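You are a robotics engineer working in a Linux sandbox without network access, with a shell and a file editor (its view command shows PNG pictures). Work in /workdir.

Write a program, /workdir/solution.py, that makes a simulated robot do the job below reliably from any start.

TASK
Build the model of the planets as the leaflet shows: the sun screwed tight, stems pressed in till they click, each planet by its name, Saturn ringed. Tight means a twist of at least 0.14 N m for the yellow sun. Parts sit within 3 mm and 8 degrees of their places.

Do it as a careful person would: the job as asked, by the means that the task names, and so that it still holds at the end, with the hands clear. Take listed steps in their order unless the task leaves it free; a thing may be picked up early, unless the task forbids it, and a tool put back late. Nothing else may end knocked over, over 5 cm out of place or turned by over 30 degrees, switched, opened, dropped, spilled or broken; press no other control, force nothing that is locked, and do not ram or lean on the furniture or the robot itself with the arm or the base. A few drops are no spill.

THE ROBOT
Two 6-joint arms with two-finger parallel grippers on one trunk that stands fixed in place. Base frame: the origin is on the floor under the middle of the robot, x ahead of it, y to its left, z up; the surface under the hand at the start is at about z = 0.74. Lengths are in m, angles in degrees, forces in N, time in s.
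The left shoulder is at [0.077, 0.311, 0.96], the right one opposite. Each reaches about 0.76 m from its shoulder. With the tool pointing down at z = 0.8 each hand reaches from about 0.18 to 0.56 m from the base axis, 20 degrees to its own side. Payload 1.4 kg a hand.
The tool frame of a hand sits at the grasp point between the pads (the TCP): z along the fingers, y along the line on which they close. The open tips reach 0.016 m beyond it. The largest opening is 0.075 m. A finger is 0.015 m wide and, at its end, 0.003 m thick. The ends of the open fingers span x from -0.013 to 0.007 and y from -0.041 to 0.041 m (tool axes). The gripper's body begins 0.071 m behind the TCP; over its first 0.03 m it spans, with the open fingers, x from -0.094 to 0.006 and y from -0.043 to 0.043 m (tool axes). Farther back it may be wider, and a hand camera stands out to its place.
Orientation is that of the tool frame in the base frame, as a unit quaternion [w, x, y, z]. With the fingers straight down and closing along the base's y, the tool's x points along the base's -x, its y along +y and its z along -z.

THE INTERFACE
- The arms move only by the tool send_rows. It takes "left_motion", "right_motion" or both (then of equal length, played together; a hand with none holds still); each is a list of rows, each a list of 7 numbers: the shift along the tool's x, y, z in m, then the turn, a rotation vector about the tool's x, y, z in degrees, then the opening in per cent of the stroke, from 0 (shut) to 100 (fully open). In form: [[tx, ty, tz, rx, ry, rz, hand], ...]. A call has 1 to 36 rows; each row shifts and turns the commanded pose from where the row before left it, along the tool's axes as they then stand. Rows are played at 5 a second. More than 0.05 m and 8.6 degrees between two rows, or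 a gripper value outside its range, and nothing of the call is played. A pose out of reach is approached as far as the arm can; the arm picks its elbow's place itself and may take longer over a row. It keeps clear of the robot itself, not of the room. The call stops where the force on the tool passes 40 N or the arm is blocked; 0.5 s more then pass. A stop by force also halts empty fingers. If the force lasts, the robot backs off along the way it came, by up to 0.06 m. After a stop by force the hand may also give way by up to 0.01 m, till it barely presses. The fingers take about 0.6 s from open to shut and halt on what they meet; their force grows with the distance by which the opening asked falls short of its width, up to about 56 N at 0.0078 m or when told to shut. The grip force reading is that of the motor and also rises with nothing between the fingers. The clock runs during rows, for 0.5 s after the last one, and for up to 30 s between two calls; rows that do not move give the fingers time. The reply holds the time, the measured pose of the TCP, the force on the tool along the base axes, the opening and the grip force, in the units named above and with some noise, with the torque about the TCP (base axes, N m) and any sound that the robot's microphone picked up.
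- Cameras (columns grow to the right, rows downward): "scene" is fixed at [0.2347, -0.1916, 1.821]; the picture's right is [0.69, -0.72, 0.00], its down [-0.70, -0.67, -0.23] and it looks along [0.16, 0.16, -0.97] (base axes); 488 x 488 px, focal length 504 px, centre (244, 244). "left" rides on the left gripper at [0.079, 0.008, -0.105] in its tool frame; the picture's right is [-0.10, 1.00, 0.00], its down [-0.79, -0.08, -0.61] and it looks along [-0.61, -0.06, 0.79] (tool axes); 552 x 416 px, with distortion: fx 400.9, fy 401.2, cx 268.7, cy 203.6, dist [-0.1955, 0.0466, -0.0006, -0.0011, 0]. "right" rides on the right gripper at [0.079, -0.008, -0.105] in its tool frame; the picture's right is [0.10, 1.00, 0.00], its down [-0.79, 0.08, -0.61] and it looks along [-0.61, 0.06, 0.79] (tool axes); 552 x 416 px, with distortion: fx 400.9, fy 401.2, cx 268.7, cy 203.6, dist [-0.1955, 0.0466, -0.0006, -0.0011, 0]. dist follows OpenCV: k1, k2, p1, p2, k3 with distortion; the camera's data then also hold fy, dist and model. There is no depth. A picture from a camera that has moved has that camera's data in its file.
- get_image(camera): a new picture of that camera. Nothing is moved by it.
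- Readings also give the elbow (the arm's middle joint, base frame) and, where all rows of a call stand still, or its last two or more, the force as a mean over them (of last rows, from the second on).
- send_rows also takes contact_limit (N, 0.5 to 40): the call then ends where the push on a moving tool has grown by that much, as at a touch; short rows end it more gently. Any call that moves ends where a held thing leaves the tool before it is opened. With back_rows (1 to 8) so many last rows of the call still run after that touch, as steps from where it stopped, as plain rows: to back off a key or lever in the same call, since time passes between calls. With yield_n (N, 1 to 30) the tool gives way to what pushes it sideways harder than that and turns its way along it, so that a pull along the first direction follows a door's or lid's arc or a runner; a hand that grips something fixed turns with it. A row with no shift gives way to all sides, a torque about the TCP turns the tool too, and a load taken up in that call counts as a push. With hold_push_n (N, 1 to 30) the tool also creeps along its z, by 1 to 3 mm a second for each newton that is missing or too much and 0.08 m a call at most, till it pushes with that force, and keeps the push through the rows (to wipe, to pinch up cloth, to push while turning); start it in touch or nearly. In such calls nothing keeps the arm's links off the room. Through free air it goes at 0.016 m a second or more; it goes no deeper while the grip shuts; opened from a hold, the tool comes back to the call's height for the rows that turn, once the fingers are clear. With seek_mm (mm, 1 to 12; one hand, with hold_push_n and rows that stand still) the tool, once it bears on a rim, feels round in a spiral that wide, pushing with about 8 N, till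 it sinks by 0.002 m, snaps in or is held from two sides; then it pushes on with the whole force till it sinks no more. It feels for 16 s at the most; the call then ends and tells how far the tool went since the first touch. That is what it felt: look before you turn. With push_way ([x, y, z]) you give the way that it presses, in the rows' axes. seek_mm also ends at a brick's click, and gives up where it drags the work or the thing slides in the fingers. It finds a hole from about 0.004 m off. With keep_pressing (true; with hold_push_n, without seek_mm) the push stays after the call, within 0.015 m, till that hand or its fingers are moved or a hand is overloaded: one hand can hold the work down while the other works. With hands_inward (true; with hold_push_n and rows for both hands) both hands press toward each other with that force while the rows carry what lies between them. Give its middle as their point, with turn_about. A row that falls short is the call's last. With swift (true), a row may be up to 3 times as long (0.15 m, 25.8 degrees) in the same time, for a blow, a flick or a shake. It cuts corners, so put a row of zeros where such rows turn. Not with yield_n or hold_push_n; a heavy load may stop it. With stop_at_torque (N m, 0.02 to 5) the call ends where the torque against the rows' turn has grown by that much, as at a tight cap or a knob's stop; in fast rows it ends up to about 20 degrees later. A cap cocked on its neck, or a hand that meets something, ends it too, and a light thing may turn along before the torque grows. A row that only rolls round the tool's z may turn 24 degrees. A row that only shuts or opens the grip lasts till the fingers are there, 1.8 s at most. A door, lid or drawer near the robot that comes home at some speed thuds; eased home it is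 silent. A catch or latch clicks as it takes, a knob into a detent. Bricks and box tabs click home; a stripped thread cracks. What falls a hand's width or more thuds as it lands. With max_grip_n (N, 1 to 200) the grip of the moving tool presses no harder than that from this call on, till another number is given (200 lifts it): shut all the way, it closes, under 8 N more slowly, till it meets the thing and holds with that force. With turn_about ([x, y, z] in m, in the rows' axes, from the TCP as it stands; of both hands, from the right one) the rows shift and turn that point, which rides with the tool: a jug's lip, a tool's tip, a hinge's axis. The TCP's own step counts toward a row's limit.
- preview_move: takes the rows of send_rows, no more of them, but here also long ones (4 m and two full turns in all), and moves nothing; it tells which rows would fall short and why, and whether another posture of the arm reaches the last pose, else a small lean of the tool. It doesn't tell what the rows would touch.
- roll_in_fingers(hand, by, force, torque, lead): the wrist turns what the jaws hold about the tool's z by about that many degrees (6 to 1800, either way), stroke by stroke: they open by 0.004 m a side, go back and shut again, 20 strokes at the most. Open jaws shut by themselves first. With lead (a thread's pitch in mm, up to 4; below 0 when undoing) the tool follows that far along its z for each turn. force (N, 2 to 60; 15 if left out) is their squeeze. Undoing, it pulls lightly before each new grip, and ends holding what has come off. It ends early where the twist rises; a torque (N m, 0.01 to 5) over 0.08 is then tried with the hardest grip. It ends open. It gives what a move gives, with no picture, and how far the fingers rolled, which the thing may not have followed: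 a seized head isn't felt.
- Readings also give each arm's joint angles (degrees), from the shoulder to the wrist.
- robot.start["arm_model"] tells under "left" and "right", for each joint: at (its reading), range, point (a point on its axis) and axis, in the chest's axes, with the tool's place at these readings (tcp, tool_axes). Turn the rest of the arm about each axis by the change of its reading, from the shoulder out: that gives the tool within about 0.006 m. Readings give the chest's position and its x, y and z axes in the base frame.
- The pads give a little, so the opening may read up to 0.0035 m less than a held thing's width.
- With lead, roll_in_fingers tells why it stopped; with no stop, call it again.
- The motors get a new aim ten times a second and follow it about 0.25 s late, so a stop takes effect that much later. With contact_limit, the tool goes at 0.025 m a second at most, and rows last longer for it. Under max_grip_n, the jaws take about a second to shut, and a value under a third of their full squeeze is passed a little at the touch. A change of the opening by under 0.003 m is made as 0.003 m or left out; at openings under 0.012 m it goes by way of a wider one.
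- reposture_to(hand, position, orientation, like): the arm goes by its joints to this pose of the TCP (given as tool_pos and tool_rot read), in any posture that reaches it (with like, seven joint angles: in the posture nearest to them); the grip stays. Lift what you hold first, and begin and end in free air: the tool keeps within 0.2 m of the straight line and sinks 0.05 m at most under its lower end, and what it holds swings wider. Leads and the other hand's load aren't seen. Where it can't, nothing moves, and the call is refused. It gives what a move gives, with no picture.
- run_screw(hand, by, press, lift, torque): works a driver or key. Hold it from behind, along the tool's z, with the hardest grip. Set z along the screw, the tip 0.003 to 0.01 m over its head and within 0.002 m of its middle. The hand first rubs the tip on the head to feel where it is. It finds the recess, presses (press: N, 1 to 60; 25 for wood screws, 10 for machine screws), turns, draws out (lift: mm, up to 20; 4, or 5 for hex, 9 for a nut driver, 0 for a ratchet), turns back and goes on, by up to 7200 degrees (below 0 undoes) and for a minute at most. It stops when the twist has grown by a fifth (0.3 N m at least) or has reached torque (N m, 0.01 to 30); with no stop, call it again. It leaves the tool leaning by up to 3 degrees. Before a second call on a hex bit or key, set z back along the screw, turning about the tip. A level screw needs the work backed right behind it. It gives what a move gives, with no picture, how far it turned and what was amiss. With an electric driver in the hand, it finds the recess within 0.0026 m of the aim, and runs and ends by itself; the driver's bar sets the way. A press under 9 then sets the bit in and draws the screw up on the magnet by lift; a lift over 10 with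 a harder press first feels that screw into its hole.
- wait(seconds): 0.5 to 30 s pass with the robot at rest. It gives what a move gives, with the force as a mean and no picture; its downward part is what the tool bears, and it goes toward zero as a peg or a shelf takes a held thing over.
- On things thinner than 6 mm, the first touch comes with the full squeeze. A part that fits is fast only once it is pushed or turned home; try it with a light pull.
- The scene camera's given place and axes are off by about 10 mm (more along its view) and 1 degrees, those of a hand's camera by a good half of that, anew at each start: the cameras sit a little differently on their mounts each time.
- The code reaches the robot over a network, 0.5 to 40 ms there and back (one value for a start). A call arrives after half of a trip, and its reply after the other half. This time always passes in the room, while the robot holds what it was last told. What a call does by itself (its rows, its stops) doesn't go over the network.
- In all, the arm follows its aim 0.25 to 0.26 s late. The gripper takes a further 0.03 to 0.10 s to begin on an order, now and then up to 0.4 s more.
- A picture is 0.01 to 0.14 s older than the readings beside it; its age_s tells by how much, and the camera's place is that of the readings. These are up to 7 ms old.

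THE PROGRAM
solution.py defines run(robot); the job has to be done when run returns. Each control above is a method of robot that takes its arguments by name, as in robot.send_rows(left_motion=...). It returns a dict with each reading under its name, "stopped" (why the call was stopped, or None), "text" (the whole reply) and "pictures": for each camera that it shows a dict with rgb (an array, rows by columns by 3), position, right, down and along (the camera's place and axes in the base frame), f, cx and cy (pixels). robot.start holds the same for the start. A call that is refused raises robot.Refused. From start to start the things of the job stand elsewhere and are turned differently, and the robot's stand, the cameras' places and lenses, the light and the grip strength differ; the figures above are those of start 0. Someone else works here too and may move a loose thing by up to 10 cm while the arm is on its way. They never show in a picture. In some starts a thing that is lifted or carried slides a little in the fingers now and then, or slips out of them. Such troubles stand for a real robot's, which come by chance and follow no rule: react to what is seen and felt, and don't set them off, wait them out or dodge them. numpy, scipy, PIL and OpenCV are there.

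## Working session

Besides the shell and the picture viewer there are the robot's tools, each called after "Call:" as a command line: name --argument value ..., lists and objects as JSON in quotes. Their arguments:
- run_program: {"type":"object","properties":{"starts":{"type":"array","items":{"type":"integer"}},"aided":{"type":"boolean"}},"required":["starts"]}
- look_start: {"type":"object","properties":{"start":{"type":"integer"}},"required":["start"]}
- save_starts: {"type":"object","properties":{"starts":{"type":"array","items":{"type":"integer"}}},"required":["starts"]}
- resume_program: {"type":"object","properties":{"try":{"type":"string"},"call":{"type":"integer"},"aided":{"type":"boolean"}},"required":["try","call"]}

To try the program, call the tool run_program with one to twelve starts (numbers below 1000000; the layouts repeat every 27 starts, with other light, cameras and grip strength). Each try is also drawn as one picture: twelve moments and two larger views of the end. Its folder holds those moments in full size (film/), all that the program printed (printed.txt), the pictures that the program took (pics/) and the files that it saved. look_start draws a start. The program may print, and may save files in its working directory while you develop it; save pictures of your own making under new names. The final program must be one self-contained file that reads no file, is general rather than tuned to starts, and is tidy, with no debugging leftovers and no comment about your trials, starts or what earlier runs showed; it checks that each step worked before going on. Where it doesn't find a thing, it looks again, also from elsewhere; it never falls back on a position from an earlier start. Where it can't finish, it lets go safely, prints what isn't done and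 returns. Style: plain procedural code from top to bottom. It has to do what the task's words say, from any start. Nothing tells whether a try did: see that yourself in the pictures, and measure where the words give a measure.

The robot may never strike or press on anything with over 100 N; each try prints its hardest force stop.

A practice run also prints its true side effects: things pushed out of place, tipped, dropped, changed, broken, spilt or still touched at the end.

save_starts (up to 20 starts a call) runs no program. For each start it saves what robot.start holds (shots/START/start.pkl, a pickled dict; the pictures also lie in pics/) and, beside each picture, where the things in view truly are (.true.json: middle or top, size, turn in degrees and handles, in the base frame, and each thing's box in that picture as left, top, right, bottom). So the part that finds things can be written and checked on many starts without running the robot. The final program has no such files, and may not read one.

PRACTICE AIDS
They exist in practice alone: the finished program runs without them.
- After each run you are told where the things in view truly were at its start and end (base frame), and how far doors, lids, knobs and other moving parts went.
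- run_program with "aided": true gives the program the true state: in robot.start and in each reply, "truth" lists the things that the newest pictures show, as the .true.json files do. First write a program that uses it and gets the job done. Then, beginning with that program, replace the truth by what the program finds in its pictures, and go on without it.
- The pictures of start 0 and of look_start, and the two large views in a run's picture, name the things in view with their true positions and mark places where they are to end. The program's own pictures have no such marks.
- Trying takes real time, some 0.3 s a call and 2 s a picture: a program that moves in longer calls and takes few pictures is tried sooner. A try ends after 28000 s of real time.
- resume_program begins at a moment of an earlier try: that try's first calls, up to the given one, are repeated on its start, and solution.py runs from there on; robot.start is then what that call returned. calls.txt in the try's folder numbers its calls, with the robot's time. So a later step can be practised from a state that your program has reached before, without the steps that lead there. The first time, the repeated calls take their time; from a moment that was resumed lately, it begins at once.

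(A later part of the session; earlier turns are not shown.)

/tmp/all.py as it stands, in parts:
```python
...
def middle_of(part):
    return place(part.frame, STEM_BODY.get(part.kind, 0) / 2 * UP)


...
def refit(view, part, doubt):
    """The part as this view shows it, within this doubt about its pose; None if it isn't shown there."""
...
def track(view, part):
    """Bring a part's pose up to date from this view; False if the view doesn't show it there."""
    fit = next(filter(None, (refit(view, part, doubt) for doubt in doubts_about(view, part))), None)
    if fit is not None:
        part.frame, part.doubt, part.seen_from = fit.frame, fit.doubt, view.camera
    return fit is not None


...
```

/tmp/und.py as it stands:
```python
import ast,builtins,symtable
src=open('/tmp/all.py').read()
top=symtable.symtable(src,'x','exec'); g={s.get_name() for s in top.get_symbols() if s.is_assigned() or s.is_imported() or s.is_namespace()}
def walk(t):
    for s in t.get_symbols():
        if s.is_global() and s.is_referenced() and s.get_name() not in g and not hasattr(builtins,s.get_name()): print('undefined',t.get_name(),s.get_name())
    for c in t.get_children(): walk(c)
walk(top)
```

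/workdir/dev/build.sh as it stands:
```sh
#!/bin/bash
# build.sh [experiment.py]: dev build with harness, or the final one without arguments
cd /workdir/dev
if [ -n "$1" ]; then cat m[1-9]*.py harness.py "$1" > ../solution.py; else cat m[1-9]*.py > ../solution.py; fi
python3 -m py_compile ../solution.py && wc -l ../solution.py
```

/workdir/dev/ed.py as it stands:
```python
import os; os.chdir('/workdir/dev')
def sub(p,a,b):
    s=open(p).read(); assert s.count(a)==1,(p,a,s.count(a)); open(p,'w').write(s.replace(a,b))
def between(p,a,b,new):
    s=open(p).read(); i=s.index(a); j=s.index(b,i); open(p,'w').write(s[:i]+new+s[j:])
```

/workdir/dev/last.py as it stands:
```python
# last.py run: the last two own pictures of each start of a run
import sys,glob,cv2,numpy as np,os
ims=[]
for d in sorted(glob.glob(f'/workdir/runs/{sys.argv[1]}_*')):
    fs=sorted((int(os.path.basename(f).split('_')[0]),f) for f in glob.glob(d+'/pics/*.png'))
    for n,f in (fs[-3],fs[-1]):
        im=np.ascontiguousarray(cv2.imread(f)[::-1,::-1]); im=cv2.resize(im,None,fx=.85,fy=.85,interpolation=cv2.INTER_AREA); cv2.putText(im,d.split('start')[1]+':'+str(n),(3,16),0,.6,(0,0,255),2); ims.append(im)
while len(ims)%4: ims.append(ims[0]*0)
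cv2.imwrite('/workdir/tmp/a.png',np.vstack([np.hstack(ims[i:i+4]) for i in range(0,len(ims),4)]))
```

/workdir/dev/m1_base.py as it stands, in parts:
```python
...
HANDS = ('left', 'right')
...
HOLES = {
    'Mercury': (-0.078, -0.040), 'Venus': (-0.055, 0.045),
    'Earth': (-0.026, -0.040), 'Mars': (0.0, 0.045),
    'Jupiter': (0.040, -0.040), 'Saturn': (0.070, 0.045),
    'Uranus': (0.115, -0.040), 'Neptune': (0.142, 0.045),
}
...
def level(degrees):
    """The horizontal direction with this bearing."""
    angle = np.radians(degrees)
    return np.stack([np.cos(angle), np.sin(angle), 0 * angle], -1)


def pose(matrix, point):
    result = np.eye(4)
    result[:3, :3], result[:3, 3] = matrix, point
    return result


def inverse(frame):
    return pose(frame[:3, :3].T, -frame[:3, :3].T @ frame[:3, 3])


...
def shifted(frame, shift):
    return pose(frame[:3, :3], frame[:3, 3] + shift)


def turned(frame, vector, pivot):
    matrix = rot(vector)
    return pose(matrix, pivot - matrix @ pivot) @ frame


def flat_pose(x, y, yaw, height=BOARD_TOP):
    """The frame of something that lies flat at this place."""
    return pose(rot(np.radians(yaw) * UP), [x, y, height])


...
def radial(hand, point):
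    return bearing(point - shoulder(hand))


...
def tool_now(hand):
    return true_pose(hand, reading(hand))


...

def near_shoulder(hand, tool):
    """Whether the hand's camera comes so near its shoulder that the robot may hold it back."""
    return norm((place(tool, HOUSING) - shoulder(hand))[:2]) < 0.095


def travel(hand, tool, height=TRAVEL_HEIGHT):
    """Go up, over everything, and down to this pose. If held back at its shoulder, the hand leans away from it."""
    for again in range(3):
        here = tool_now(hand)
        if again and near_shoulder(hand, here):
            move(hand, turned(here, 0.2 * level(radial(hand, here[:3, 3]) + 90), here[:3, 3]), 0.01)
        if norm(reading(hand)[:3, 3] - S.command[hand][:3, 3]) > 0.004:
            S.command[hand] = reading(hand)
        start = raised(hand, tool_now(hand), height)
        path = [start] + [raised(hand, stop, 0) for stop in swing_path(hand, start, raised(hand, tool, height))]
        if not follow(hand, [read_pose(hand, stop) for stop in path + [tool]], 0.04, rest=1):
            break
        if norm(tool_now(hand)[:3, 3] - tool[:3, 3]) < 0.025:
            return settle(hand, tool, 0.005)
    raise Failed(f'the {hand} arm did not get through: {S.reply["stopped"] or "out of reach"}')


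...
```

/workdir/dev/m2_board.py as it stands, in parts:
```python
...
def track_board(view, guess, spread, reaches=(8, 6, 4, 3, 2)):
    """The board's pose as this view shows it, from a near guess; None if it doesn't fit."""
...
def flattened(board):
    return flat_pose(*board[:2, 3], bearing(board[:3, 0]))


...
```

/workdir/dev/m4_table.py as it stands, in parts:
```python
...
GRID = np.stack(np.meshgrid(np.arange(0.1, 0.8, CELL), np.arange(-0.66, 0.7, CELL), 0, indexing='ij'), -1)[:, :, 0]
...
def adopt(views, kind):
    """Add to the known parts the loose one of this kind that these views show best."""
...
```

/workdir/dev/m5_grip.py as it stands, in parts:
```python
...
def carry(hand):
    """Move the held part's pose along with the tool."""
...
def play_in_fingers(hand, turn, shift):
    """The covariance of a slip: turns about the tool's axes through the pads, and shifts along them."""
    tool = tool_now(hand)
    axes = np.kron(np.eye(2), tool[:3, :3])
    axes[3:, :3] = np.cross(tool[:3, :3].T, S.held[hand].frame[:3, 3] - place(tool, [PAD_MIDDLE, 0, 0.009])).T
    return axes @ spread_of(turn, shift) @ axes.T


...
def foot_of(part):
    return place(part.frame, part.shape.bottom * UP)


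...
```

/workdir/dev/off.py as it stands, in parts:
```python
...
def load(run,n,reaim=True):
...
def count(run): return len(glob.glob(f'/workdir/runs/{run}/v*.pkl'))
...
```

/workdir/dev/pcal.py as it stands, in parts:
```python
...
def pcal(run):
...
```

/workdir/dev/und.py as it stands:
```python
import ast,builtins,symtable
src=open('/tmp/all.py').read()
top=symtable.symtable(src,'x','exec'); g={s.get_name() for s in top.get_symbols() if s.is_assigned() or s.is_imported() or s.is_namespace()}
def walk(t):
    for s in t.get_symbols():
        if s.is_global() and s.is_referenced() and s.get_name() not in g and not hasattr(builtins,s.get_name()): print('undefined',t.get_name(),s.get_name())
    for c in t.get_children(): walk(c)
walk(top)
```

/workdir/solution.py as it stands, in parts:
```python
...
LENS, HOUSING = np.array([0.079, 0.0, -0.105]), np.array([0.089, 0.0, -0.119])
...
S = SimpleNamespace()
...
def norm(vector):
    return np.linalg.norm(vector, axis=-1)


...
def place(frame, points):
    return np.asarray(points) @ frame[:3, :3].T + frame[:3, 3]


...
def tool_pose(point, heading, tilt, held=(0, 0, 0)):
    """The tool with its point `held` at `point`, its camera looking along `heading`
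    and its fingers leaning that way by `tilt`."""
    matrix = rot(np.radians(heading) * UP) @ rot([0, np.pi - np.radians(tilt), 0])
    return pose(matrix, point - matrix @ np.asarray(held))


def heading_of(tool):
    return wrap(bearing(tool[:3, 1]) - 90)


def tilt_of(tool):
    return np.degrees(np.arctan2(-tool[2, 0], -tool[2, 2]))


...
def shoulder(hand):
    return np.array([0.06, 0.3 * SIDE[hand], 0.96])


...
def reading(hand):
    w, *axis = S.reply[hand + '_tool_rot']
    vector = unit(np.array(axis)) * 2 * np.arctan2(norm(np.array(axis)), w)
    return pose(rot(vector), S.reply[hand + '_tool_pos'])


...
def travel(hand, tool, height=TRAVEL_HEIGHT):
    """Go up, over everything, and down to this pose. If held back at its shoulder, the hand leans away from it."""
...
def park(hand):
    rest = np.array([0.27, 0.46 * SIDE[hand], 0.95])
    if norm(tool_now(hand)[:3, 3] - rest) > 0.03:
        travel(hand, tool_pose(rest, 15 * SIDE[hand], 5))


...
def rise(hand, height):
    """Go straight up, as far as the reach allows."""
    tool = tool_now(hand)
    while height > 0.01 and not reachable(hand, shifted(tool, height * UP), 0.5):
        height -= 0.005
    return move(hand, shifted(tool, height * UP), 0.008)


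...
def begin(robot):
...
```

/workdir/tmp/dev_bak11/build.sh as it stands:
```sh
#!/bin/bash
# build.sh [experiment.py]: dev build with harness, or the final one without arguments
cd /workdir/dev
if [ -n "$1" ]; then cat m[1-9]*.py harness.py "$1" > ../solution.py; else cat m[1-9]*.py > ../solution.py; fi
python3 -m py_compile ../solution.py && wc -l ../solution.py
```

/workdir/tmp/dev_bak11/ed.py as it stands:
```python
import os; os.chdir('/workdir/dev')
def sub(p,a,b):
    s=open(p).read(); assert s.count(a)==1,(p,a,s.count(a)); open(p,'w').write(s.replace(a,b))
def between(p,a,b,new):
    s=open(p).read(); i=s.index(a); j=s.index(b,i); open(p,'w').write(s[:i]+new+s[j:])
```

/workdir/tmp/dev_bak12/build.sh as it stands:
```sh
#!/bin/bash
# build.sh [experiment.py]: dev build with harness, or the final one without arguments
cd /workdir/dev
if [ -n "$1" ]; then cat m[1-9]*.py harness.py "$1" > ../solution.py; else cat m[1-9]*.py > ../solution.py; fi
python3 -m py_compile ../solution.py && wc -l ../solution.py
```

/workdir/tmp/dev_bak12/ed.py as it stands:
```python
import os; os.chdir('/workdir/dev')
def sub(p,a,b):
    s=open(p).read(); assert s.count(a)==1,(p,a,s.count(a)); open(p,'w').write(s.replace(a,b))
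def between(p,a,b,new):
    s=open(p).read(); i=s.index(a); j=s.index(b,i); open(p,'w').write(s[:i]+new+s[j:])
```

```bash
cd /workdir/dev; cat > x32.py <<'E'
def run(robot):
    begin(robot); h='left'
    def show(tag):
        r=reading(h); c=place(r,HOUSING); print(tag,(r[:3,3]*1e3).round(),round(heading_of(r)),round(tilt_of(r)),'cam',(c*1e3).round(),round(1e3*norm((c-shoulder(h))[:2])))
    global move
    m=move
    for h,head,y in (('left',-20,.232),('left',0,.3),('right',20,-.232)):
        for z,tilt in ((.83,14),(.82,24)):
            try:
                move=m
                travel(h,tool_pose(np.array([.29,y,z]),head,tilt))
                move(h,tool_pose(np.array([.215,y,z]),head,tilt),.005); S.command[h]=reading(h)
                def move(*a): r=m(*a); show(' moved'); return r
                rise(h,.04); t=S.reply['t']
                park(h); show('parked %.0f'%(S.reply['t']-t))
            except Failed as e: print(e); show('failed'); m(h,tool_pose(np.array([.3,y,.87]),head,10),.01)
    move=m; h='left'
    for z in (.85,.87,.89,.92,.95):
        travel(h,tool_pose(np.array([.28,.3,z]),0,10)); move(h,tool_pose(np.array([.2,.3,z]),0,10),.005); S.command[h]=reading(h); show('limit'); move(h,tool_pose(np.array([.28,.3,z]),0,10),.01)
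E
cat m[1-9]*.py x32.py > ../solution.py
```

```text
(no output)
```

Call:
run_program --starts '[1052]' --aided true

```text
start 1052: the program ran to its end; ended at 118 s after 61 calls; force stops 0; side effects: none; picture: runs/069_start1052/film.png
truly, at the start (base frame, m): planet board middle [0.446, 0.192, 0.77], turned 151.0 degrees; grey planet middle [0.497, -0.165, 0.754], turned -92.0 degrees; cream planet middle [0.435, -0.083, 0.757], turned -92.0 degrees; blue planet middle [0.565, -0.168, 0.757], turned -92.0 degrees; red planet middle [0.5, -0.085, 0.755], turned -92.0 degrees; orange planet middle [0.64, -0.091, 0.766], turned -92.0 degrees; planet ring middle [0.632, 0.51, 0.755], turned -90.0 degrees; beige planet middle [0.637, -0.171, 0.762], turned -92.0 degrees; teal planet middle [0.432, -0.163, 0.76], turned -92.0 degrees; purple planet middle [0.568, -0.088, 0.759], turned -92.0 degrees; short silver stem middle [0.403, 0.375, 0.746], turned 124.0 degrees; long gold stem middle [0.435, 0.5, 0.786], turned -90.0 degrees; short silver stem middle [0.48, 0.43, 0.771], turned -90.0 degrees; long gold stem middle [0.48, 0.5, 0.786], turned -90.0 degrees; short silver stem middle [0.525, 0.43, 0.771], turned -90.0 degrees; long gold stem middle [0.525, 0.5, 0.786], turned -90.0 degrees
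truly, at the end (base frame, m): planet board middle [0.446, 0.192, 0.77], turned 151.0 degrees; grey planet middle [0.497, -0.165, 0.754], turned -92.0 degrees; cream planet middle [0.435, -0.083, 0.757], turned -92.0 degrees; blue planet middle [0.565, -0.168, 0.757], turned -92.0 degrees; red planet middle [0.5, -0.085, 0.755], turned -92.0 degrees; orange planet middle [0.64, -0.091, 0.766], turned -92.0 degrees; planet ring middle [0.632, 0.51, 0.755], turned -90.0 degrees; beige planet middle [0.637, -0.171, 0.762], turned -92.0 degrees; teal planet middle [0.432, -0.163, 0.76], turned -92.0 degrees; purple planet middle [0.568, -0.088, 0.759], turned -92.0 degrees; short silver stem middle [0.403, 0.375, 0.746], turned 124.0 degrees; long gold stem middle [0.435, 0.5, 0.786], turned -90.0 degrees; short silver stem middle [0.48, 0.43, 0.771], turned -90.0 degrees; long gold stem middle [0.48, 0.5, 0.786], turned -90.0 degrees; short silver stem middle [0.525, 0.43, 0.771], turned -90.0 degrees; long gold stem middle [0.525, 0.5, 0.786], turned -90.0 degrees
 moved [234. 231. 830.] -20 14 cam [126. 272. 923.] 72
 moved [233. 233. 829.] -20 3 cam [143. 265. 943.] 90
parked 7 [268. 459. 951.] 15 5 cam [ 173.  432. 1062.] 174
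 moved [234. 233. 829.] -20 23 cam [112. 277. 903.] 57
 moved [234. 233. 829.] -20 23 cam [112. 277. 903.] 57
 moved [234. 233. 829.] -20 23 cam [112. 277. 903.] 57
the left arm did not get through: out of reach
failed [234. 233. 829.] -20 23 cam [112. 277. 903.] 57
 moved [246. 300. 829.] 0 14 cam [131. 300. 923.] 71
 moved [245. 300. 828.] 0 3 cam [150. 300. 943.] 90
parked 6 [269. 459. 950.] 15 5 cam [ 174.  432. 1061.] 175
 moved [245. 301. 829.] 0 24 cam [116. 301. 902.] 56
 moved [247. 301. 830.] 0 24 cam [117. 301. 903.] 57
 moved [247. 301. 830.] 0 24 cam [117. 301. 903.] 57
the left arm did not get through: out of reach
failed [247. 301. 830.] 0 24 cam [117. 301. 903.] 57
 moved [ 235. -232.  830.] 20 14 cam [ 126. -272.  924.] 72
 moved [ 232. -233.  830.] 20 3 cam [ 143. -265.  944.] 90
parked 7 [ 266. -460.  950.] -15 5 cam [ 171. -432. 1061.] 173
 moved [ 234. -234.  829.] 20 24 cam [ 113. -278.  903.] 57
 moved [ 234. -234.  830.] 20 23 cam [ 112. -277.  904.] 57
 moved [ 234. -233.  830.] 20 23 cam [ 113. -277.  904.] 58
the right arm did not get through: out of reach
failed [ 234. -233.  830.] 20 23 cam [ 113. -277.  904.] 58
limit [252. 300. 850.] 0 10 cam [144. 301. 952.] 84
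limit [250. 300. 870.] 0 11 cam [140. 300. 971.] 80
limit [242. 300. 890.] 0 10 cam [134. 300. 992.] 74
limit [228. 300. 921.] 0 11 cam [ 118.  300. 1022.] 58
limit [206. 300. 951.] 0 10 cam [  97.  300. 1052.] 37
```

```bash
cd /workdir/dev; python3 - <<'E'
exec(open('/workdir/dev/ed.py').read())
sub('/workdir/dev/m1_base.py','''    """Go up, over everything, and down to this pose. If held back at its shoulder, the hand leans away from it."""
    for again in range(3):
        here = tool_now(hand)
        if again and near_shoulder(hand, here):
            move(hand, turned(here, 0.2 * level(radial(hand, here[:3, 3]) + 90), here[:3, 3]), 0.01)
''','''    """Go up, over everything, and down to this pose. If held back at its shoulder, the hand steps away from it."""
    for again in range(3):
        here = tool_now(hand)
        if again and near_shoulder(hand, reading(hand)):
            move(hand, shifted(here, 0.022 * level(radial(hand, place(here, HOUSING)))), 0.005)
''')
sub('/workdir/dev/m1_base.py','''def near_shoulder(hand, tool):
    """Whether the hand's camera comes so near its shoulder that the robot may hold it back."""
    return norm((place(tool, HOUSING)''','''def near_shoulder(hand, read):
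    """Whether the hand's camera comes so near its shoulder that the robot may hold it back."""
    return norm((place(read, HOUSING)''')
E
sed -i '/move=m; h=.left./,$d' x32.py; cat m[1-9]*.py x32.py > ../solution.py
```

```text
(no output)
```

Call:
run_program --starts '[1052]' --aided true

```text
start 1052: the program ran to its end; ended at 104 s after 46 calls; force stops 0; side effects: none; picture: runs/070_start1052/film.png
truly, at the start (base frame, m): planet board middle [0.446, 0.192, 0.77], turned 151.0 degrees; grey planet middle [0.497, -0.165, 0.754], turned -92.0 degrees; cream planet middle [0.435, -0.083, 0.757], turned -92.0 degrees; blue planet middle [0.565, -0.168, 0.757], turned -92.0 degrees; red planet middle [0.5, -0.085, 0.755], turned -92.0 degrees; orange planet middle [0.64, -0.091, 0.766], turned -92.0 degrees; planet ring middle [0.632, 0.51, 0.755], turned -90.0 degrees; beige planet middle [0.637, -0.171, 0.762], turned -92.0 degrees; teal planet middle [0.432, -0.163, 0.76], turned -92.0 degrees; purple planet middle [0.568, -0.088, 0.759], turned -92.0 degrees; short silver stem middle [0.403, 0.375, 0.746], turned 124.0 degrees; long gold stem middle [0.435, 0.5, 0.786], turned -90.0 degrees; short silver stem middle [0.48, 0.43, 0.771], turned -90.0 degrees; long gold stem middle [0.48, 0.5, 0.786], turned -90.0 degrees; short silver stem middle [0.525, 0.43, 0.771], turned -90.0 degrees; long gold stem middle [0.525, 0.5, 0.786], turned -90.0 degrees
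truly, at the end (base frame, m): planet board middle [0.446, 0.192, 0.77], turned 151.0 degrees; grey planet middle [0.497, -0.165, 0.754], turned -92.0 degrees; blue planet middle [0.565, -0.168, 0.757], turned -92.0 degrees; red planet middle [0.5, -0.085, 0.755], turned -92.0 degrees; orange planet middle [0.64, -0.091, 0.766], turned -92.0 degrees; planet ring middle [0.632, 0.51, 0.755], turned -90.0 degrees; beige planet middle [0.637, -0.171, 0.762], turned -92.0 degrees; teal planet middle [0.432, -0.163, 0.76], turned -92.0 degrees; purple planet middle [0.568, -0.088, 0.759], turned -92.0 degrees; short silver stem middle [0.403, 0.375, 0.746], turned 124.0 degrees; long gold stem middle [0.435, 0.5, 0.786], turned -90.0 degrees; short silver stem middle [0.48, 0.43, 0.771], turned -90.0 degrees; long gold stem middle [0.48, 0.5, 0.786], turned -90.0 degrees; short silver stem middle [0.525, 0.43, 0.771], turned -90.0 degrees; long gold stem middle [0.525, 0.5, 0.786], turned -90.0 degrees; short silver stem middle [0.57, 0.43, 0.771], turned -90.0 degrees
 moved [235. 231. 830.] -20 14 cam [126. 272. 923.] 72
 moved [251. 224. 829.] -20 14 cam [143. 265. 923.] 90
parked 8 [272. 458. 952.] 15 5 cam [ 176.  432. 1062.] 176
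 moved [234. 233. 829.] -20 24 cam [112. 278. 902.] 57
 moved [253. 225. 830.] -20 23 cam [132. 270. 904.] 78
 moved [272. 217. 866.] -20 24 cam [151. 262. 939.] 98
parked 10 [271. 459. 952.] 15 5 cam [ 174.  433. 1062.] 176
 moved [248. 300. 829.] 0 14 cam [132. 299. 923.] 72
 moved [265. 300. 828.] 0 14 cam [151. 300. 923.] 91
parked 6 [274. 459. 950.] 15 5 cam [ 177.  433. 1060.] 177
 moved [245. 301. 827.] 0 23 cam [116. 301. 901.] 56
 moved [265. 301. 829.] 0 23 cam [136. 301. 903.] 76
 moved [286. 301. 863.] 0 23 cam [157. 301. 937.] 97
parked 9 [271. 459. 952.] 15 6 cam [ 174.  432. 1061.] 175
 moved [ 235. -232.  830.] 20 14 cam [ 127. -271.  924.] 73
 moved [ 251. -226.  829.] 20 14 cam [ 144. -265.  923.] 91
parked 8 [ 270. -458.  951.] -15 5 cam [ 173. -432. 1061.] 174
 moved [ 234. -233.  830.] 20 23 cam [ 113. -277.  904.] 58
 moved [ 254. -226.  831.] 20 23 cam [ 133. -270.  905.] 79
 moved [ 273. -217.  868.] 20 23 cam [ 152. -261.  942.] 99
parked 10 [ 270. -458.  951.] -15 5 cam [ 174. -432. 1061.] 174
```

```bash
cd /workdir/dev; ./build.sh; sed -n '/^def adopt/,/^def search/p' m4_table.py | head -50; cat > rob.py <<'E'
# rob.py run: vision under exaggerated camera faults
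exec(open('/workdir/dev/pcal.py').read())
import copy
run=sys.argv[1]; rng=np.random.default_rng(0)
F={'plain':lambda x:x,'warm':lambda x:x*np.exp([.16,0,-.14]),'cool':lambda x:x*np.exp([-.16,0,.14]),'green':lambda x:x*np.exp([-.05,.1,-.05]),
   'dark':lambda x:x*.6,'bright':lambda x:x*1.4,'blur':lambda x:cv2.GaussianBlur(x,(0,0),1.5),'grain':lambda x:x+rng.normal(0,8,x.shape)}
def fault(k,rgb): return np.uint8(np.clip(F[k](np.float32(rgb)),0,255))
_look=look
def look(h):
    S.robot.p=dict(S.robot.p,rgb=fault(K,S.robot.p['rgb'])); return _look(h)
base={}
for K in sys.argv[2:] or F:
    S.errors={h:np.zeros(21) for h in HANDS}; S.cast={}; S.views,S.sightings,S.fingertips,S.epoch=[],[],{},0
    S.board,S.board_seen_from,S.tray=flat_pose(.46,.07,0),None,None; S.parts=[]; S.placed={}; S.held={h:None for h in HANDS}
    try: pcal(run)
    except Failed as e: print(K,'FAILED',e); continue
    cast=dict(S.cast); ns=len(S.sightings); e=np.r_[S.errors['left'][18:],S.errors['right'][18:]]; base.setdefault('e',e)
    S.bare,S.low,S.seen=np.zeros((3,*GRID.shape[:2]),bool); S.last_seen={}
    right=[v for v in S.views if v.hand=='right'][8:]; miss=[k for k in HOLES if not adopt(right,k)]; S.views=[]
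    r={'board':[],'held':[],'part':[]}
    for n in range(45,count(run),7):
        d=pickle.load(open(f'/workdir/runs/{run}/v{n:03d}.pkl','rb')); vars(S).update(d['extra']); S.cast=cast; S.board=d['board']; v=load(run,n)
        def note(kind,key,p):
            if K=='plain': base[key]=p
            if base.get(key) is not None: r[kind].append(np.nan if p is None else norm(p-base[key])*1e3)
        if S.held[v.hand] is not None:
            p=carry(v.hand); f=refit(v,p,p.doubt+play_in_fingers(v.hand,.01,.0005)); note('held',('h',n),f and foot_of(f))
        b=track_board(v,flattened(S.board),np.array([.006,.006,.01,.003,.003,.002])); note('board',('b',n),None if b is None else place(inverse(b),v.tool[:3,3]))
        ps=[p for p in S.parts if p.state!='held' and norm(middle_of(p)-v.tool[:3,3])<.07]
        if ps:
            p=min(ps,key=lambda p:norm((middle_of(p)-v.tool[:3,3])[:2])); note('part',('p',n),middle_of(p) if track(v,p) else None)
    print(K,'sightings',ns,'mount diff %.1f'%(abs(e-base['e']).max()*1e3),'missed',miss,' '.join(f"{k} {np.isfinite(x).sum()}/{len(x)} med{np.nanmedian(x):.2f} max{np.nanmax(x):.1f}" for k,x in r.items()),flush=True)
E
time timeout 560 python3 rob.py 063_start305
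```

```text
2573 ../solution.py
def adopt(views, kind):
    """Add to the known parts the loose one of this kind that these views show best."""
    part = max(filter(None, (loose_part(view, kind) for view in views)), key=lambda part: part.quality, default=None)
    if part is not None:
        part.doubt = part.doubt + spread_of(0, 0.002)
        S.parts.append(part)
    return part


def forget(part):
    S.parts = [other for other in S.parts if other is not part]
    S.last_seen[part.kind] = middle_of(part)


def vacant(seat):
    return all(part.state == 'held' or norm((middle_of(part) - seat)[:2]) > 0.015 for part in S.parts)


def find_seated(hand, kind, near):
    """A part of this kind that has dropped onto a seat near this place, or None."""
    if kind in STEM_BODY:
        seats = rack_seats() + [place(S.board, hole_of(name)) for name in HOLES]
        seats, leans = filter(vacant, seats), [0 * UP, *LEANS]
    else:
        seats, leans = [place(S.board, spot_of(kind))], [0 * UP]
    for seat in seats:
        if norm((seat - near)[:2]) < 0.03:
            views = list(survey_views(hand, [(*seat[:2], roll) for roll in (-35, 0, 35)]))
            part, worth = seated_part(views, kind, seat + 0.002 * UP, 0.002, leans)
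            if worth > 1:
                return part
    return None


def search(kind):
plain sightings 16 mount diff 0.0 missed [] board 26/26 med0.00 max0.0 held 24/24 med0.00 max0.0 part 20/20 med0.00 max0.0
warm sightings 16 mount diff 0.1 missed [] board 26/26 med0.02 max0.1 held 24/24 med0.01 max0.2 part 20/20 med0.03 max2.2
cool sightings 16 mount diff 0.1 missed [] board 26/26 med0.01 max0.1 held 24/24 med0.01 max0.2 part 20/20 med0.06 max0.3
green sightings 16 mount diff 0.0 missed [] board 26/26 med0.00 max0.1 held 24/24 med0.00 max0.1 part 20/20 med0.01 max0.2
dark sightings 16 mount diff 0.1 missed [] board 26/26 med0.03 max2.0 held 24/24 med0.01 max0.1 part 20/20 med0.02 max1.0
bright sightings 16 mount diff 0.2 missed ['Venus', 'Jupiter'] board 26/26 med0.03 max0.4 held 23/24 med0.02 max0.2 part 19/20 med0.03 max1.2
blur sightings 16 mount diff 0.1 missed [] board 26/26 med0.08 max2.1 held 22/24 med0.22 max0.8 part 19/20 med0.14 max1.6
grain sightings 16 mount diff 0.2 missed [] board 26/26 med0.05 max0.2 held 24/24 med0.07 max0.3 part 20/20 med0.15 max1.4
real	2m35.025s
user	2m33.867s
sys	0m0.746s
```

```bash
cd /workdir/dev; cat m[1-9]*.py > /tmp/all.py; python3 un.py; python3 und.py; ./build.sh; python3 dry.py | tail -2; awk 'length>120' ../solution.py | wc -l; cp ../solution.py ../tmp/final_C.py; cp -r /workdir/dev /workdir/tmp/dev_bak13; diff ../tmp/final_B.py ../tmp/final_C.py | grep -c '^[<>]'
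```

```text
unused func run
kwargs send {'max_grip_n'}
kwargs changed {'doubt', 'quality', 'in_sight', 'frame'}
2573 ../solution.py
reached first call 
0
60
```

Call:
run_program --starts '[1052,1055,1056,1059,1064,1079]'

```text
start 1052: the program ran to its end; ended at 1816 s after 1322 calls; force stops 0; side effects: none; picture: runs/071_start1052/film.png
truly, at the start (base frame, m): planet board middle [0.446, 0.192, 0.77], turned 151.0 degrees; grey planet middle [0.497, -0.165, 0.754], turned -92.0 degrees; cream planet middle [0.435, -0.083, 0.757], turned -92.0 degrees; blue planet middle [0.565, -0.168, 0.757], turned -92.0 degrees; red planet middle [0.5, -0.085, 0.755], turned -92.0 degrees; orange planet middle [0.64, -0.091, 0.766], turned -92.0 degrees; planet ring middle [0.632, 0.51, 0.755], turned -90.0 degrees; beige planet middle [0.637, -0.171, 0.762], turned -92.0 degrees; teal planet middle [0.432, -0.163, 0.76], turned -92.0 degrees; purple planet middle [0.568, -0.088, 0.759], turned -92.0 degrees; short silver stem middle [0.403, 0.375, 0.746], turned 124.0 degrees; long gold stem middle [0.435, 0.5, 0.786], turned -90.0 degrees; short silver stem middle [0.48, 0.43, 0.771], turned -90.0 degrees; long gold stem middle [0.48, 0.5, 0.786], turned -90.0 degrees; short silver stem middle [0.525, 0.43, 0.771], turned -90.0 degrees; long gold stem middle [0.525, 0.5, 0.786], turned -90.0 degrees
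truly, at the end (base frame, m): planet board middle [0.343, 0.117, 0.77], turned 115.0 degrees; cream planet middle [0.325, 0.048, 0.833], turned -57.0 degrees; red planet middle [0.302, 0.098, 0.831], turned -108.0 degrees; orange planet middle [0.363, 0.17, 0.812], turned -72.0 degrees; planet ring middle [0.271, 0.162, 0.838], turned -162.0 degrees; beige planet middle [0.272, 0.162, 0.838], turned -38.0 degrees; teal planet middle [0.33, 0.238, 0.806], turned -46.0 degrees; purple planet middle [0.242, 0.227, 0.835], turned -72.0 degrees; short silver stem middle [0.362, 0.17, 0.775], turned -122.0 degrees; long gold stem middle [0.325, 0.048, 0.79], turned -165.0 degrees; short silver stem middle [0.412, 0.063, 0.775], turned -118.0 degrees; long gold stem middle [0.302, 0.098, 0.79], turned -156.0 degrees; short silver stem middle [0.331, 0.238, 0.775], turned -47.0 degrees; long gold stem middle [0.273, 0.161, 0.79], turned -147.0 degrees; short silver stem middle [0.39, 0.11, 0.775], turned -135.0 degrees; long gold stem middle [0.242, 0.227, 0.79], turned -174.0 degrees
Setback: the left arm did not get through: stopped in row 5 (left hand): the held thing left the tool; the commanded pose is now the measured one
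The model is built.

start 1055: the program ran to its end; ended at 1632 s after 1282 calls; force stops 0; side effects: none; picture: runs/071_start1055/film.png
truly, at the start (base frame, m): planet board middle [0.457, 0.165, 0.77], turned -19.0 degrees; grey planet middle [0.496, -0.205, 0.754], turned -90.0 degrees; cream planet middle [0.431, -0.126, 0.757], turned -90.0 degrees; blue planet middle [0.564, -0.205, 0.757], turned -90.0 degrees; red planet middle [0.496, -0.125, 0.755], turned -90.0 degrees; orange planet middle [0.636, -0.125, 0.766], turned -90.0 degrees; planet ring middle [0.632, 0.46, 0.755], turned -90.0 degrees; beige planet middle [0.636, -0.205, 0.762], turned -90.0 degrees; teal planet middle [0.431, -0.206, 0.76], turned -90.0 degrees; purple planet middle [0.564, -0.125, 0.759], turned -90.0 degrees; short silver stem middle [0.346, 0.383, 0.746], turned 96.0 degrees; long gold stem middle [0.435, 0.45, 0.786], turned -90.0 degrees; short silver stem middle [0.48, 0.38, 0.771], turned -90.0 degrees; long gold stem middle [0.48, 0.45, 0.786], turned -90.0 degrees; short silver stem middle [0.525, 0.38, 0.771], turned -90.0 degrees; long gold stem middle [0.525, 0.45, 0.786], turned -90.0 degrees
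truly, at the end (base frame, m): planet board middle [0.363, -0.004, 0.77], turned 34.0 degrees; grey planet middle [0.321, -0.081, 0.8], turned -62.0 degrees; cream planet middle [0.292, 0.002, 0.833], turned -63.0 degrees; red planet middle [0.337, 0.033, 0.831], turned -101.0 degrees; orange planet middle [0.418, -0.014, 0.812], turned -68.0 degrees; planet ring middle [0.394, 0.074, 0.838], turned -159.0 degrees; beige planet middle [0.395, 0.073, 0.838], turned -90.0 degrees; teal planet middle [0.48, 0.028, 0.806], turned -85.0 degrees; purple planet middle [0.454, 0.113, 0.835], turned -102.0 degrees; short silver stem middle [0.321, -0.081, 0.775], turned -146.0 degrees; long gold stem middle [0.337, 0.033, 0.79], turned -152.0 degrees; short silver stem middle [0.364, -0.051, 0.775], turned -149.0 degrees; long gold stem middle [0.395, 0.073, 0.79], turned -140.0 degrees; short silver stem middle [0.418, -0.014, 0.775], turned -141.0 degrees; long gold stem middle [0.454, 0.114, 0.79], turned -131.0 degrees; yellow sun middle [0.254, -0.078, 0.817], turned -169.0 degrees
The model is built.

start 1056: the program ran to its end; ended at 1649 s after 1265 calls; force stops 0; side effects: none; picture: runs/071_start1056/film.png
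truly, at the start (base frame, m): planet board middle [0.515, 0.083, 0.77], turned -84.0 degrees; grey planet middle [0.513, -0.276, 0.754], turned -89.0 degrees; cream planet middle [0.447, -0.197, 0.757], turned -89.0 degrees; blue planet middle [0.581, -0.274, 0.757], turned -89.0 degrees; red planet middle [0.512, -0.196, 0.755], turned -89.0 degrees; orange planet middle [0.652, -0.193, 0.766], turned -89.0 degrees; planet ring middle [0.632, 0.41, 0.755], turned -90.0 degrees; beige planet middle [0.653, -0.273, 0.762], turned -89.0 degrees; teal planet middle [0.448, -0.277, 0.76], turned -89.0 degrees; purple planet middle [0.58, -0.194, 0.759], turned -89.0 degrees; short silver stem middle [0.391, 0.317, 0.749], turned 156.0 degrees; long gold stem middle [0.435, 0.4, 0.786], turned -90.0 degrees; short silver stem middle [0.48, 0.33, 0.771], turned -90.0 degrees; long gold stem middle [0.48, 0.4, 0.786], turned -90.0 degrees; short silver stem middle [0.525, 0.33, 0.771], turned -90.0 degrees; long gold stem middle [0.525, 0.4, 0.786], turned -90.0 degrees
truly, at the end (base frame, m): planet board middle [0.368, 0.079, 0.77], turned -48.0 degrees; grey planet middle [0.286, 0.11, 0.8], turned -9.0 degrees; cream planet middle [0.364, 0.15, 0.833], turned -47.0 degrees; blue planet middle [0.321, 0.071, 0.803], turned -25.0 degrees; red planet middle [0.401, 0.109, 0.831], turned -50.0 degrees; orange planet middle [0.365, 0.022, 0.812], turned -52.0 degrees; planet ring middle [0.448, 0.057, 0.838], turned -162.0 degrees; beige planet middle [0.448, 0.057, 0.838], turned -48.0 degrees; teal planet middle [0.415, -0.034, 0.806], turned -57.0 degrees; purple planet middle [0.497, 0.003, 0.835], turned -105.0 degrees; short silver stem middle [0.415, -0.033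, 0.775], turned 42.0 degrees; long gold stem middle [0.364, 0.15, 0.79], turned -130.0 degrees; long gold stem middle [0.401, 0.109, 0.79], turned -132.0 degrees; long gold stem middle [0.448, 0.057, 0.79], turned -134.0 degrees; short silver stem middle [0.365, 0.022, 0.775], turned -135.0 degrees; long gold stem middle [0.496, 0.003, 0.79], turned -135.0 degrees
Setback: the short part was missed
The model is built.

start 1059: the program ran to its end; ended at 1406 s after 1142 calls; force stops 0; side effects: none; picture: runs/071_start1059/film.png
truly, at the start (base frame, m): planet board middle [0.516, 0.033, 0.77], turned -64.0 degrees; grey planet middle [0.518, -0.331, 0.754], turned -93.0 degrees; cream planet middle [0.457, -0.248, 0.757], turned -93.0 degrees; blue planet middle [0.586, -0.334, 0.757], turned -93.0 degrees; red planet middle [0.522, -0.251, 0.755], turned -93.0 degrees; orange planet middle [0.662, -0.257, 0.766], turned -93.0 degrees; planet ring middle [0.632, 0.36, 0.755], turned -90.0 degrees; beige planet middle [0.658, -0.337, 0.762], turned -93.0 degrees; teal planet middle [0.453, -0.328, 0.76], turned -93.0 degrees; purple planet middle [0.59, -0.254, 0.759], turned -93.0 degrees; long gold stem middle [0.435, 0.35, 0.786], turned -90.0 degrees; short silver stem middle [0.48, 0.28, 0.771], turned -90.0 degrees; long gold stem middle [0.48, 0.35, 0.786], turned -90.0 degrees; short silver stem middle [0.525, 0.28, 0.771], turned -90.0 degrees; long gold stem middle [0.525, 0.35, 0.786], turned -90.0 degrees; short silver stem middle [0.57, 0.28, 0.771], turned -90.0 degrees
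truly, at the end (base frame, m): planet board middle [0.371, 0.062, 0.77], turned -43.0 degrees; grey planet middle [0.287, 0.086, 0.8], turned -57.0 degrees; blue planet middle [0.324, 0.051, 0.803], turned -34.0 degrees; red planet middle [0.401, 0.094, 0.831], turned -90.0 degrees; orange planet middle [0.372, 0.005, 0.812], turned -53.0 degrees; planet ring middle [0.452, 0.047, 0.838], turned -169.0 degrees; beige planet middle [0.452, 0.047, 0.838], turned -46.0 degrees; teal planet middle [0.426, -0.047, 0.806], turned -53.0 degrees; purple planet middle [0.505, -0.003, 0.835], turned -113.0 degrees; short silver stem middle [0.324, 0.051, 0.775], turned -139.0 degrees; long gold stem middle [0.402, 0.094, 0.79], turned -119.0 degrees; short silver stem middle [0.372, 0.005, 0.775], turned -130.0 degrees; long gold stem middle [0.453, 0.046, 0.79], turned -130.0 degrees; short silver stem middle [0.427, -0.046, 0.775], turned -130.0 degrees; long gold stem middle [0.505, -0.003, 0.79], turned -132.0 degrees; teal t-shirt middle [0.492, 0.587, 0.784], its own corners (two of the hem, then the upper outer ends) [[0.398, 0.58, 0.743], [0.502, 0.606, 0.742], [0.411, 0.459, 0.752], [0.423, 0.647, 0.741]], the middle of its top edge [0.602, 0.556, 0.745], 12% lying open
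The model is built.

start 1064: the program ran to its end; ended at 1569 s after 1207 calls; force stops 0; side effects: none; picture: runs/071_start1064/film.png
truly, at the start (base frame, m): planet board middle [0.48, 0.01, 0.77], turned -159.0 degrees; grey planet middle [0.505, -0.35, 0.754], turned -90.0 degrees; cream planet middle [0.44, -0.27, 0.757], turned -90.0 degrees; blue planet middle [0.573, -0.35, 0.757], turned -90.0 degrees; red planet middle [0.505, -0.27, 0.755], turned -90.0 degrees; orange planet middle [0.645, -0.27, 0.766], turned -90.0 degrees; planet ring middle [0.632, 0.31, 0.755], turned -90.0 degrees; beige planet middle [0.645, -0.35, 0.762], turned -90.0 degrees; teal planet middle [0.44, -0.35, 0.76], turned -90.0 degrees; purple planet middle [0.573, -0.27, 0.759], turned -90.0 degrees; short silver stem middle [0.356, 0.245, 0.746], turned 169.0 degrees; long gold stem middle [0.435, 0.3, 0.786], turned -90.0 degrees; short silver stem middle [0.48, 0.23, 0.771], turned -90.0 degrees; long gold stem middle [0.48, 0.3, 0.786], turned -90.0 degrees; long gold stem middle [0.525, 0.3, 0.786], turned -90.0 degrees; long gold stem middle [0.57, 0.3, 0.786], turned -90.0 degrees
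truly, at the end (base frame, m): planet board middle [0.378, 0.016, 0.77], turned -139.0 degrees; grey planet middle [0.41, 0.097, 0.8], turned -47.0 degrees; cream planet middle [0.449, 0.018, 0.833], turned -56.0 degrees; blue planet middle [0.371, 0.063, 0.803], turned -34.0 degrees; red planet middle [0.407, -0.018, 0.831], turned 6.0 degrees; orange planet middle [0.322, 0.019, 0.812], turned -41.0 degrees; planet ring middle [0.355, -0.064, 0.838], turned -175.0 degrees; beige planet middle [0.355, -0.064, 0.838], turned -46.0 degrees; teal planet middle [0.265, -0.03, 0.806], turned -26.0 degrees; purple planet middle [0.301, -0.112, 0.835], turned 5.0 degrees; short silver stem middle [0.265, -0.03, 0.775], turned 48.0 degrees; long gold stem middle [0.449, 0.018, 0.79], turned -128.0 degrees; long gold stem middle [0.408, -0.018, 0.79], turned -134.0 degrees; long gold stem middle [0.355, -0.064, 0.79], turned -143.0 degrees; short silver stem middle [0.321, 0.02, 0.775], turned -130.0 degrees; long gold stem middle [0.301, -0.112, 0.79], turned -151.0 degrees
The model is built.

start 1079: the program ran to its end; ended at 1756 s after 1329 calls; force stops 0; side effects: none; picture: runs/071_start1079/film.png
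truly, at the start (base frame, m): planet board middle [0.446, 0.192, 0.77], turned 151.0 degrees; grey planet middle [0.497, -0.165, 0.754], turned -92.0 degrees; cream planet middle [0.435, -0.083, 0.757], turned -92.0 degrees; blue planet middle [0.565, -0.168, 0.757], turned -92.0 degrees; red planet middle [0.5, -0.085, 0.755], turned -92.0 degrees; orange planet middle [0.64, -0.091, 0.766], turned -92.0 degrees; planet ring middle [0.632, 0.51, 0.755], turned -90.0 degrees; beige planet middle [0.637, -0.171, 0.762], turned -92.0 degrees; teal planet middle [0.432, -0.163, 0.76], turned -92.0 degrees; purple planet middle [0.568, -0.088, 0.759], turned -92.0 degrees; short silver stem middle [0.403, 0.375, 0.746], turned 124.0 degrees; long gold stem middle [0.435, 0.5, 0.786], turned -90.0 degrees; short silver stem middle [0.48, 0.43, 0.771], turned -90.0 degrees; long gold stem middle [0.48, 0.5, 0.786], turned -90.0 degrees; short silver stem middle [0.525, 0.43, 0.771], turned -90.0 degrees; long gold stem middle [0.525, 0.5, 0.786], turned -90.0 degrees
truly, at the end (base frame, m): planet board middle [0.339, 0.11, 0.77], turned 112.0 degrees; grey planet middle [0.406, 0.053, 0.8], turned -60.0 degrees; cream planet middle [0.318, 0.042, 0.833], turned -15.0 degrees; blue planet middle [0.386, 0.102, 0.803], turned -53.0 degrees; red planet middle [0.297, 0.093, 0.831], turned -109.0 degrees; orange planet middle [0.361, 0.162, 0.812], turned -72.0 degrees; planet ring middle [0.27, 0.159, 0.838], turned -160.0 degrees; beige planet middle [0.271, 0.158, 0.838], turned -37.0 degrees; teal planet middle [0.332, 0.232, 0.806], turned -46.0 degrees; purple planet middle [0.243, 0.225, 0.835], turned -72.0 degrees; short silver stem middle [0.332, 0.232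, 0.775], turned -124.0 degrees; long gold stem middle [0.319, 0.042, 0.79], turned -165.0 degrees; short silver stem middle [0.406, 0.054, 0.775], turned -143.0 degrees; long gold stem middle [0.298, 0.093, 0.79], turned -159.0 degrees; short silver stem middle [0.386, 0.102, 0.775], turned -137.0 degrees; long gold stem middle [0.271, 0.158, 0.79], turned -148.0 degrees
Setback: the Venus part is not where it was
The model is built.
```

```bash
cd /workdir; cmp solution.py tmp/final_C.py && echo same; python3 dev/last.py 071; ls
```

```text
same
__pycache__
dev
pics
runs
shots
solution.py
start0
tmp
```

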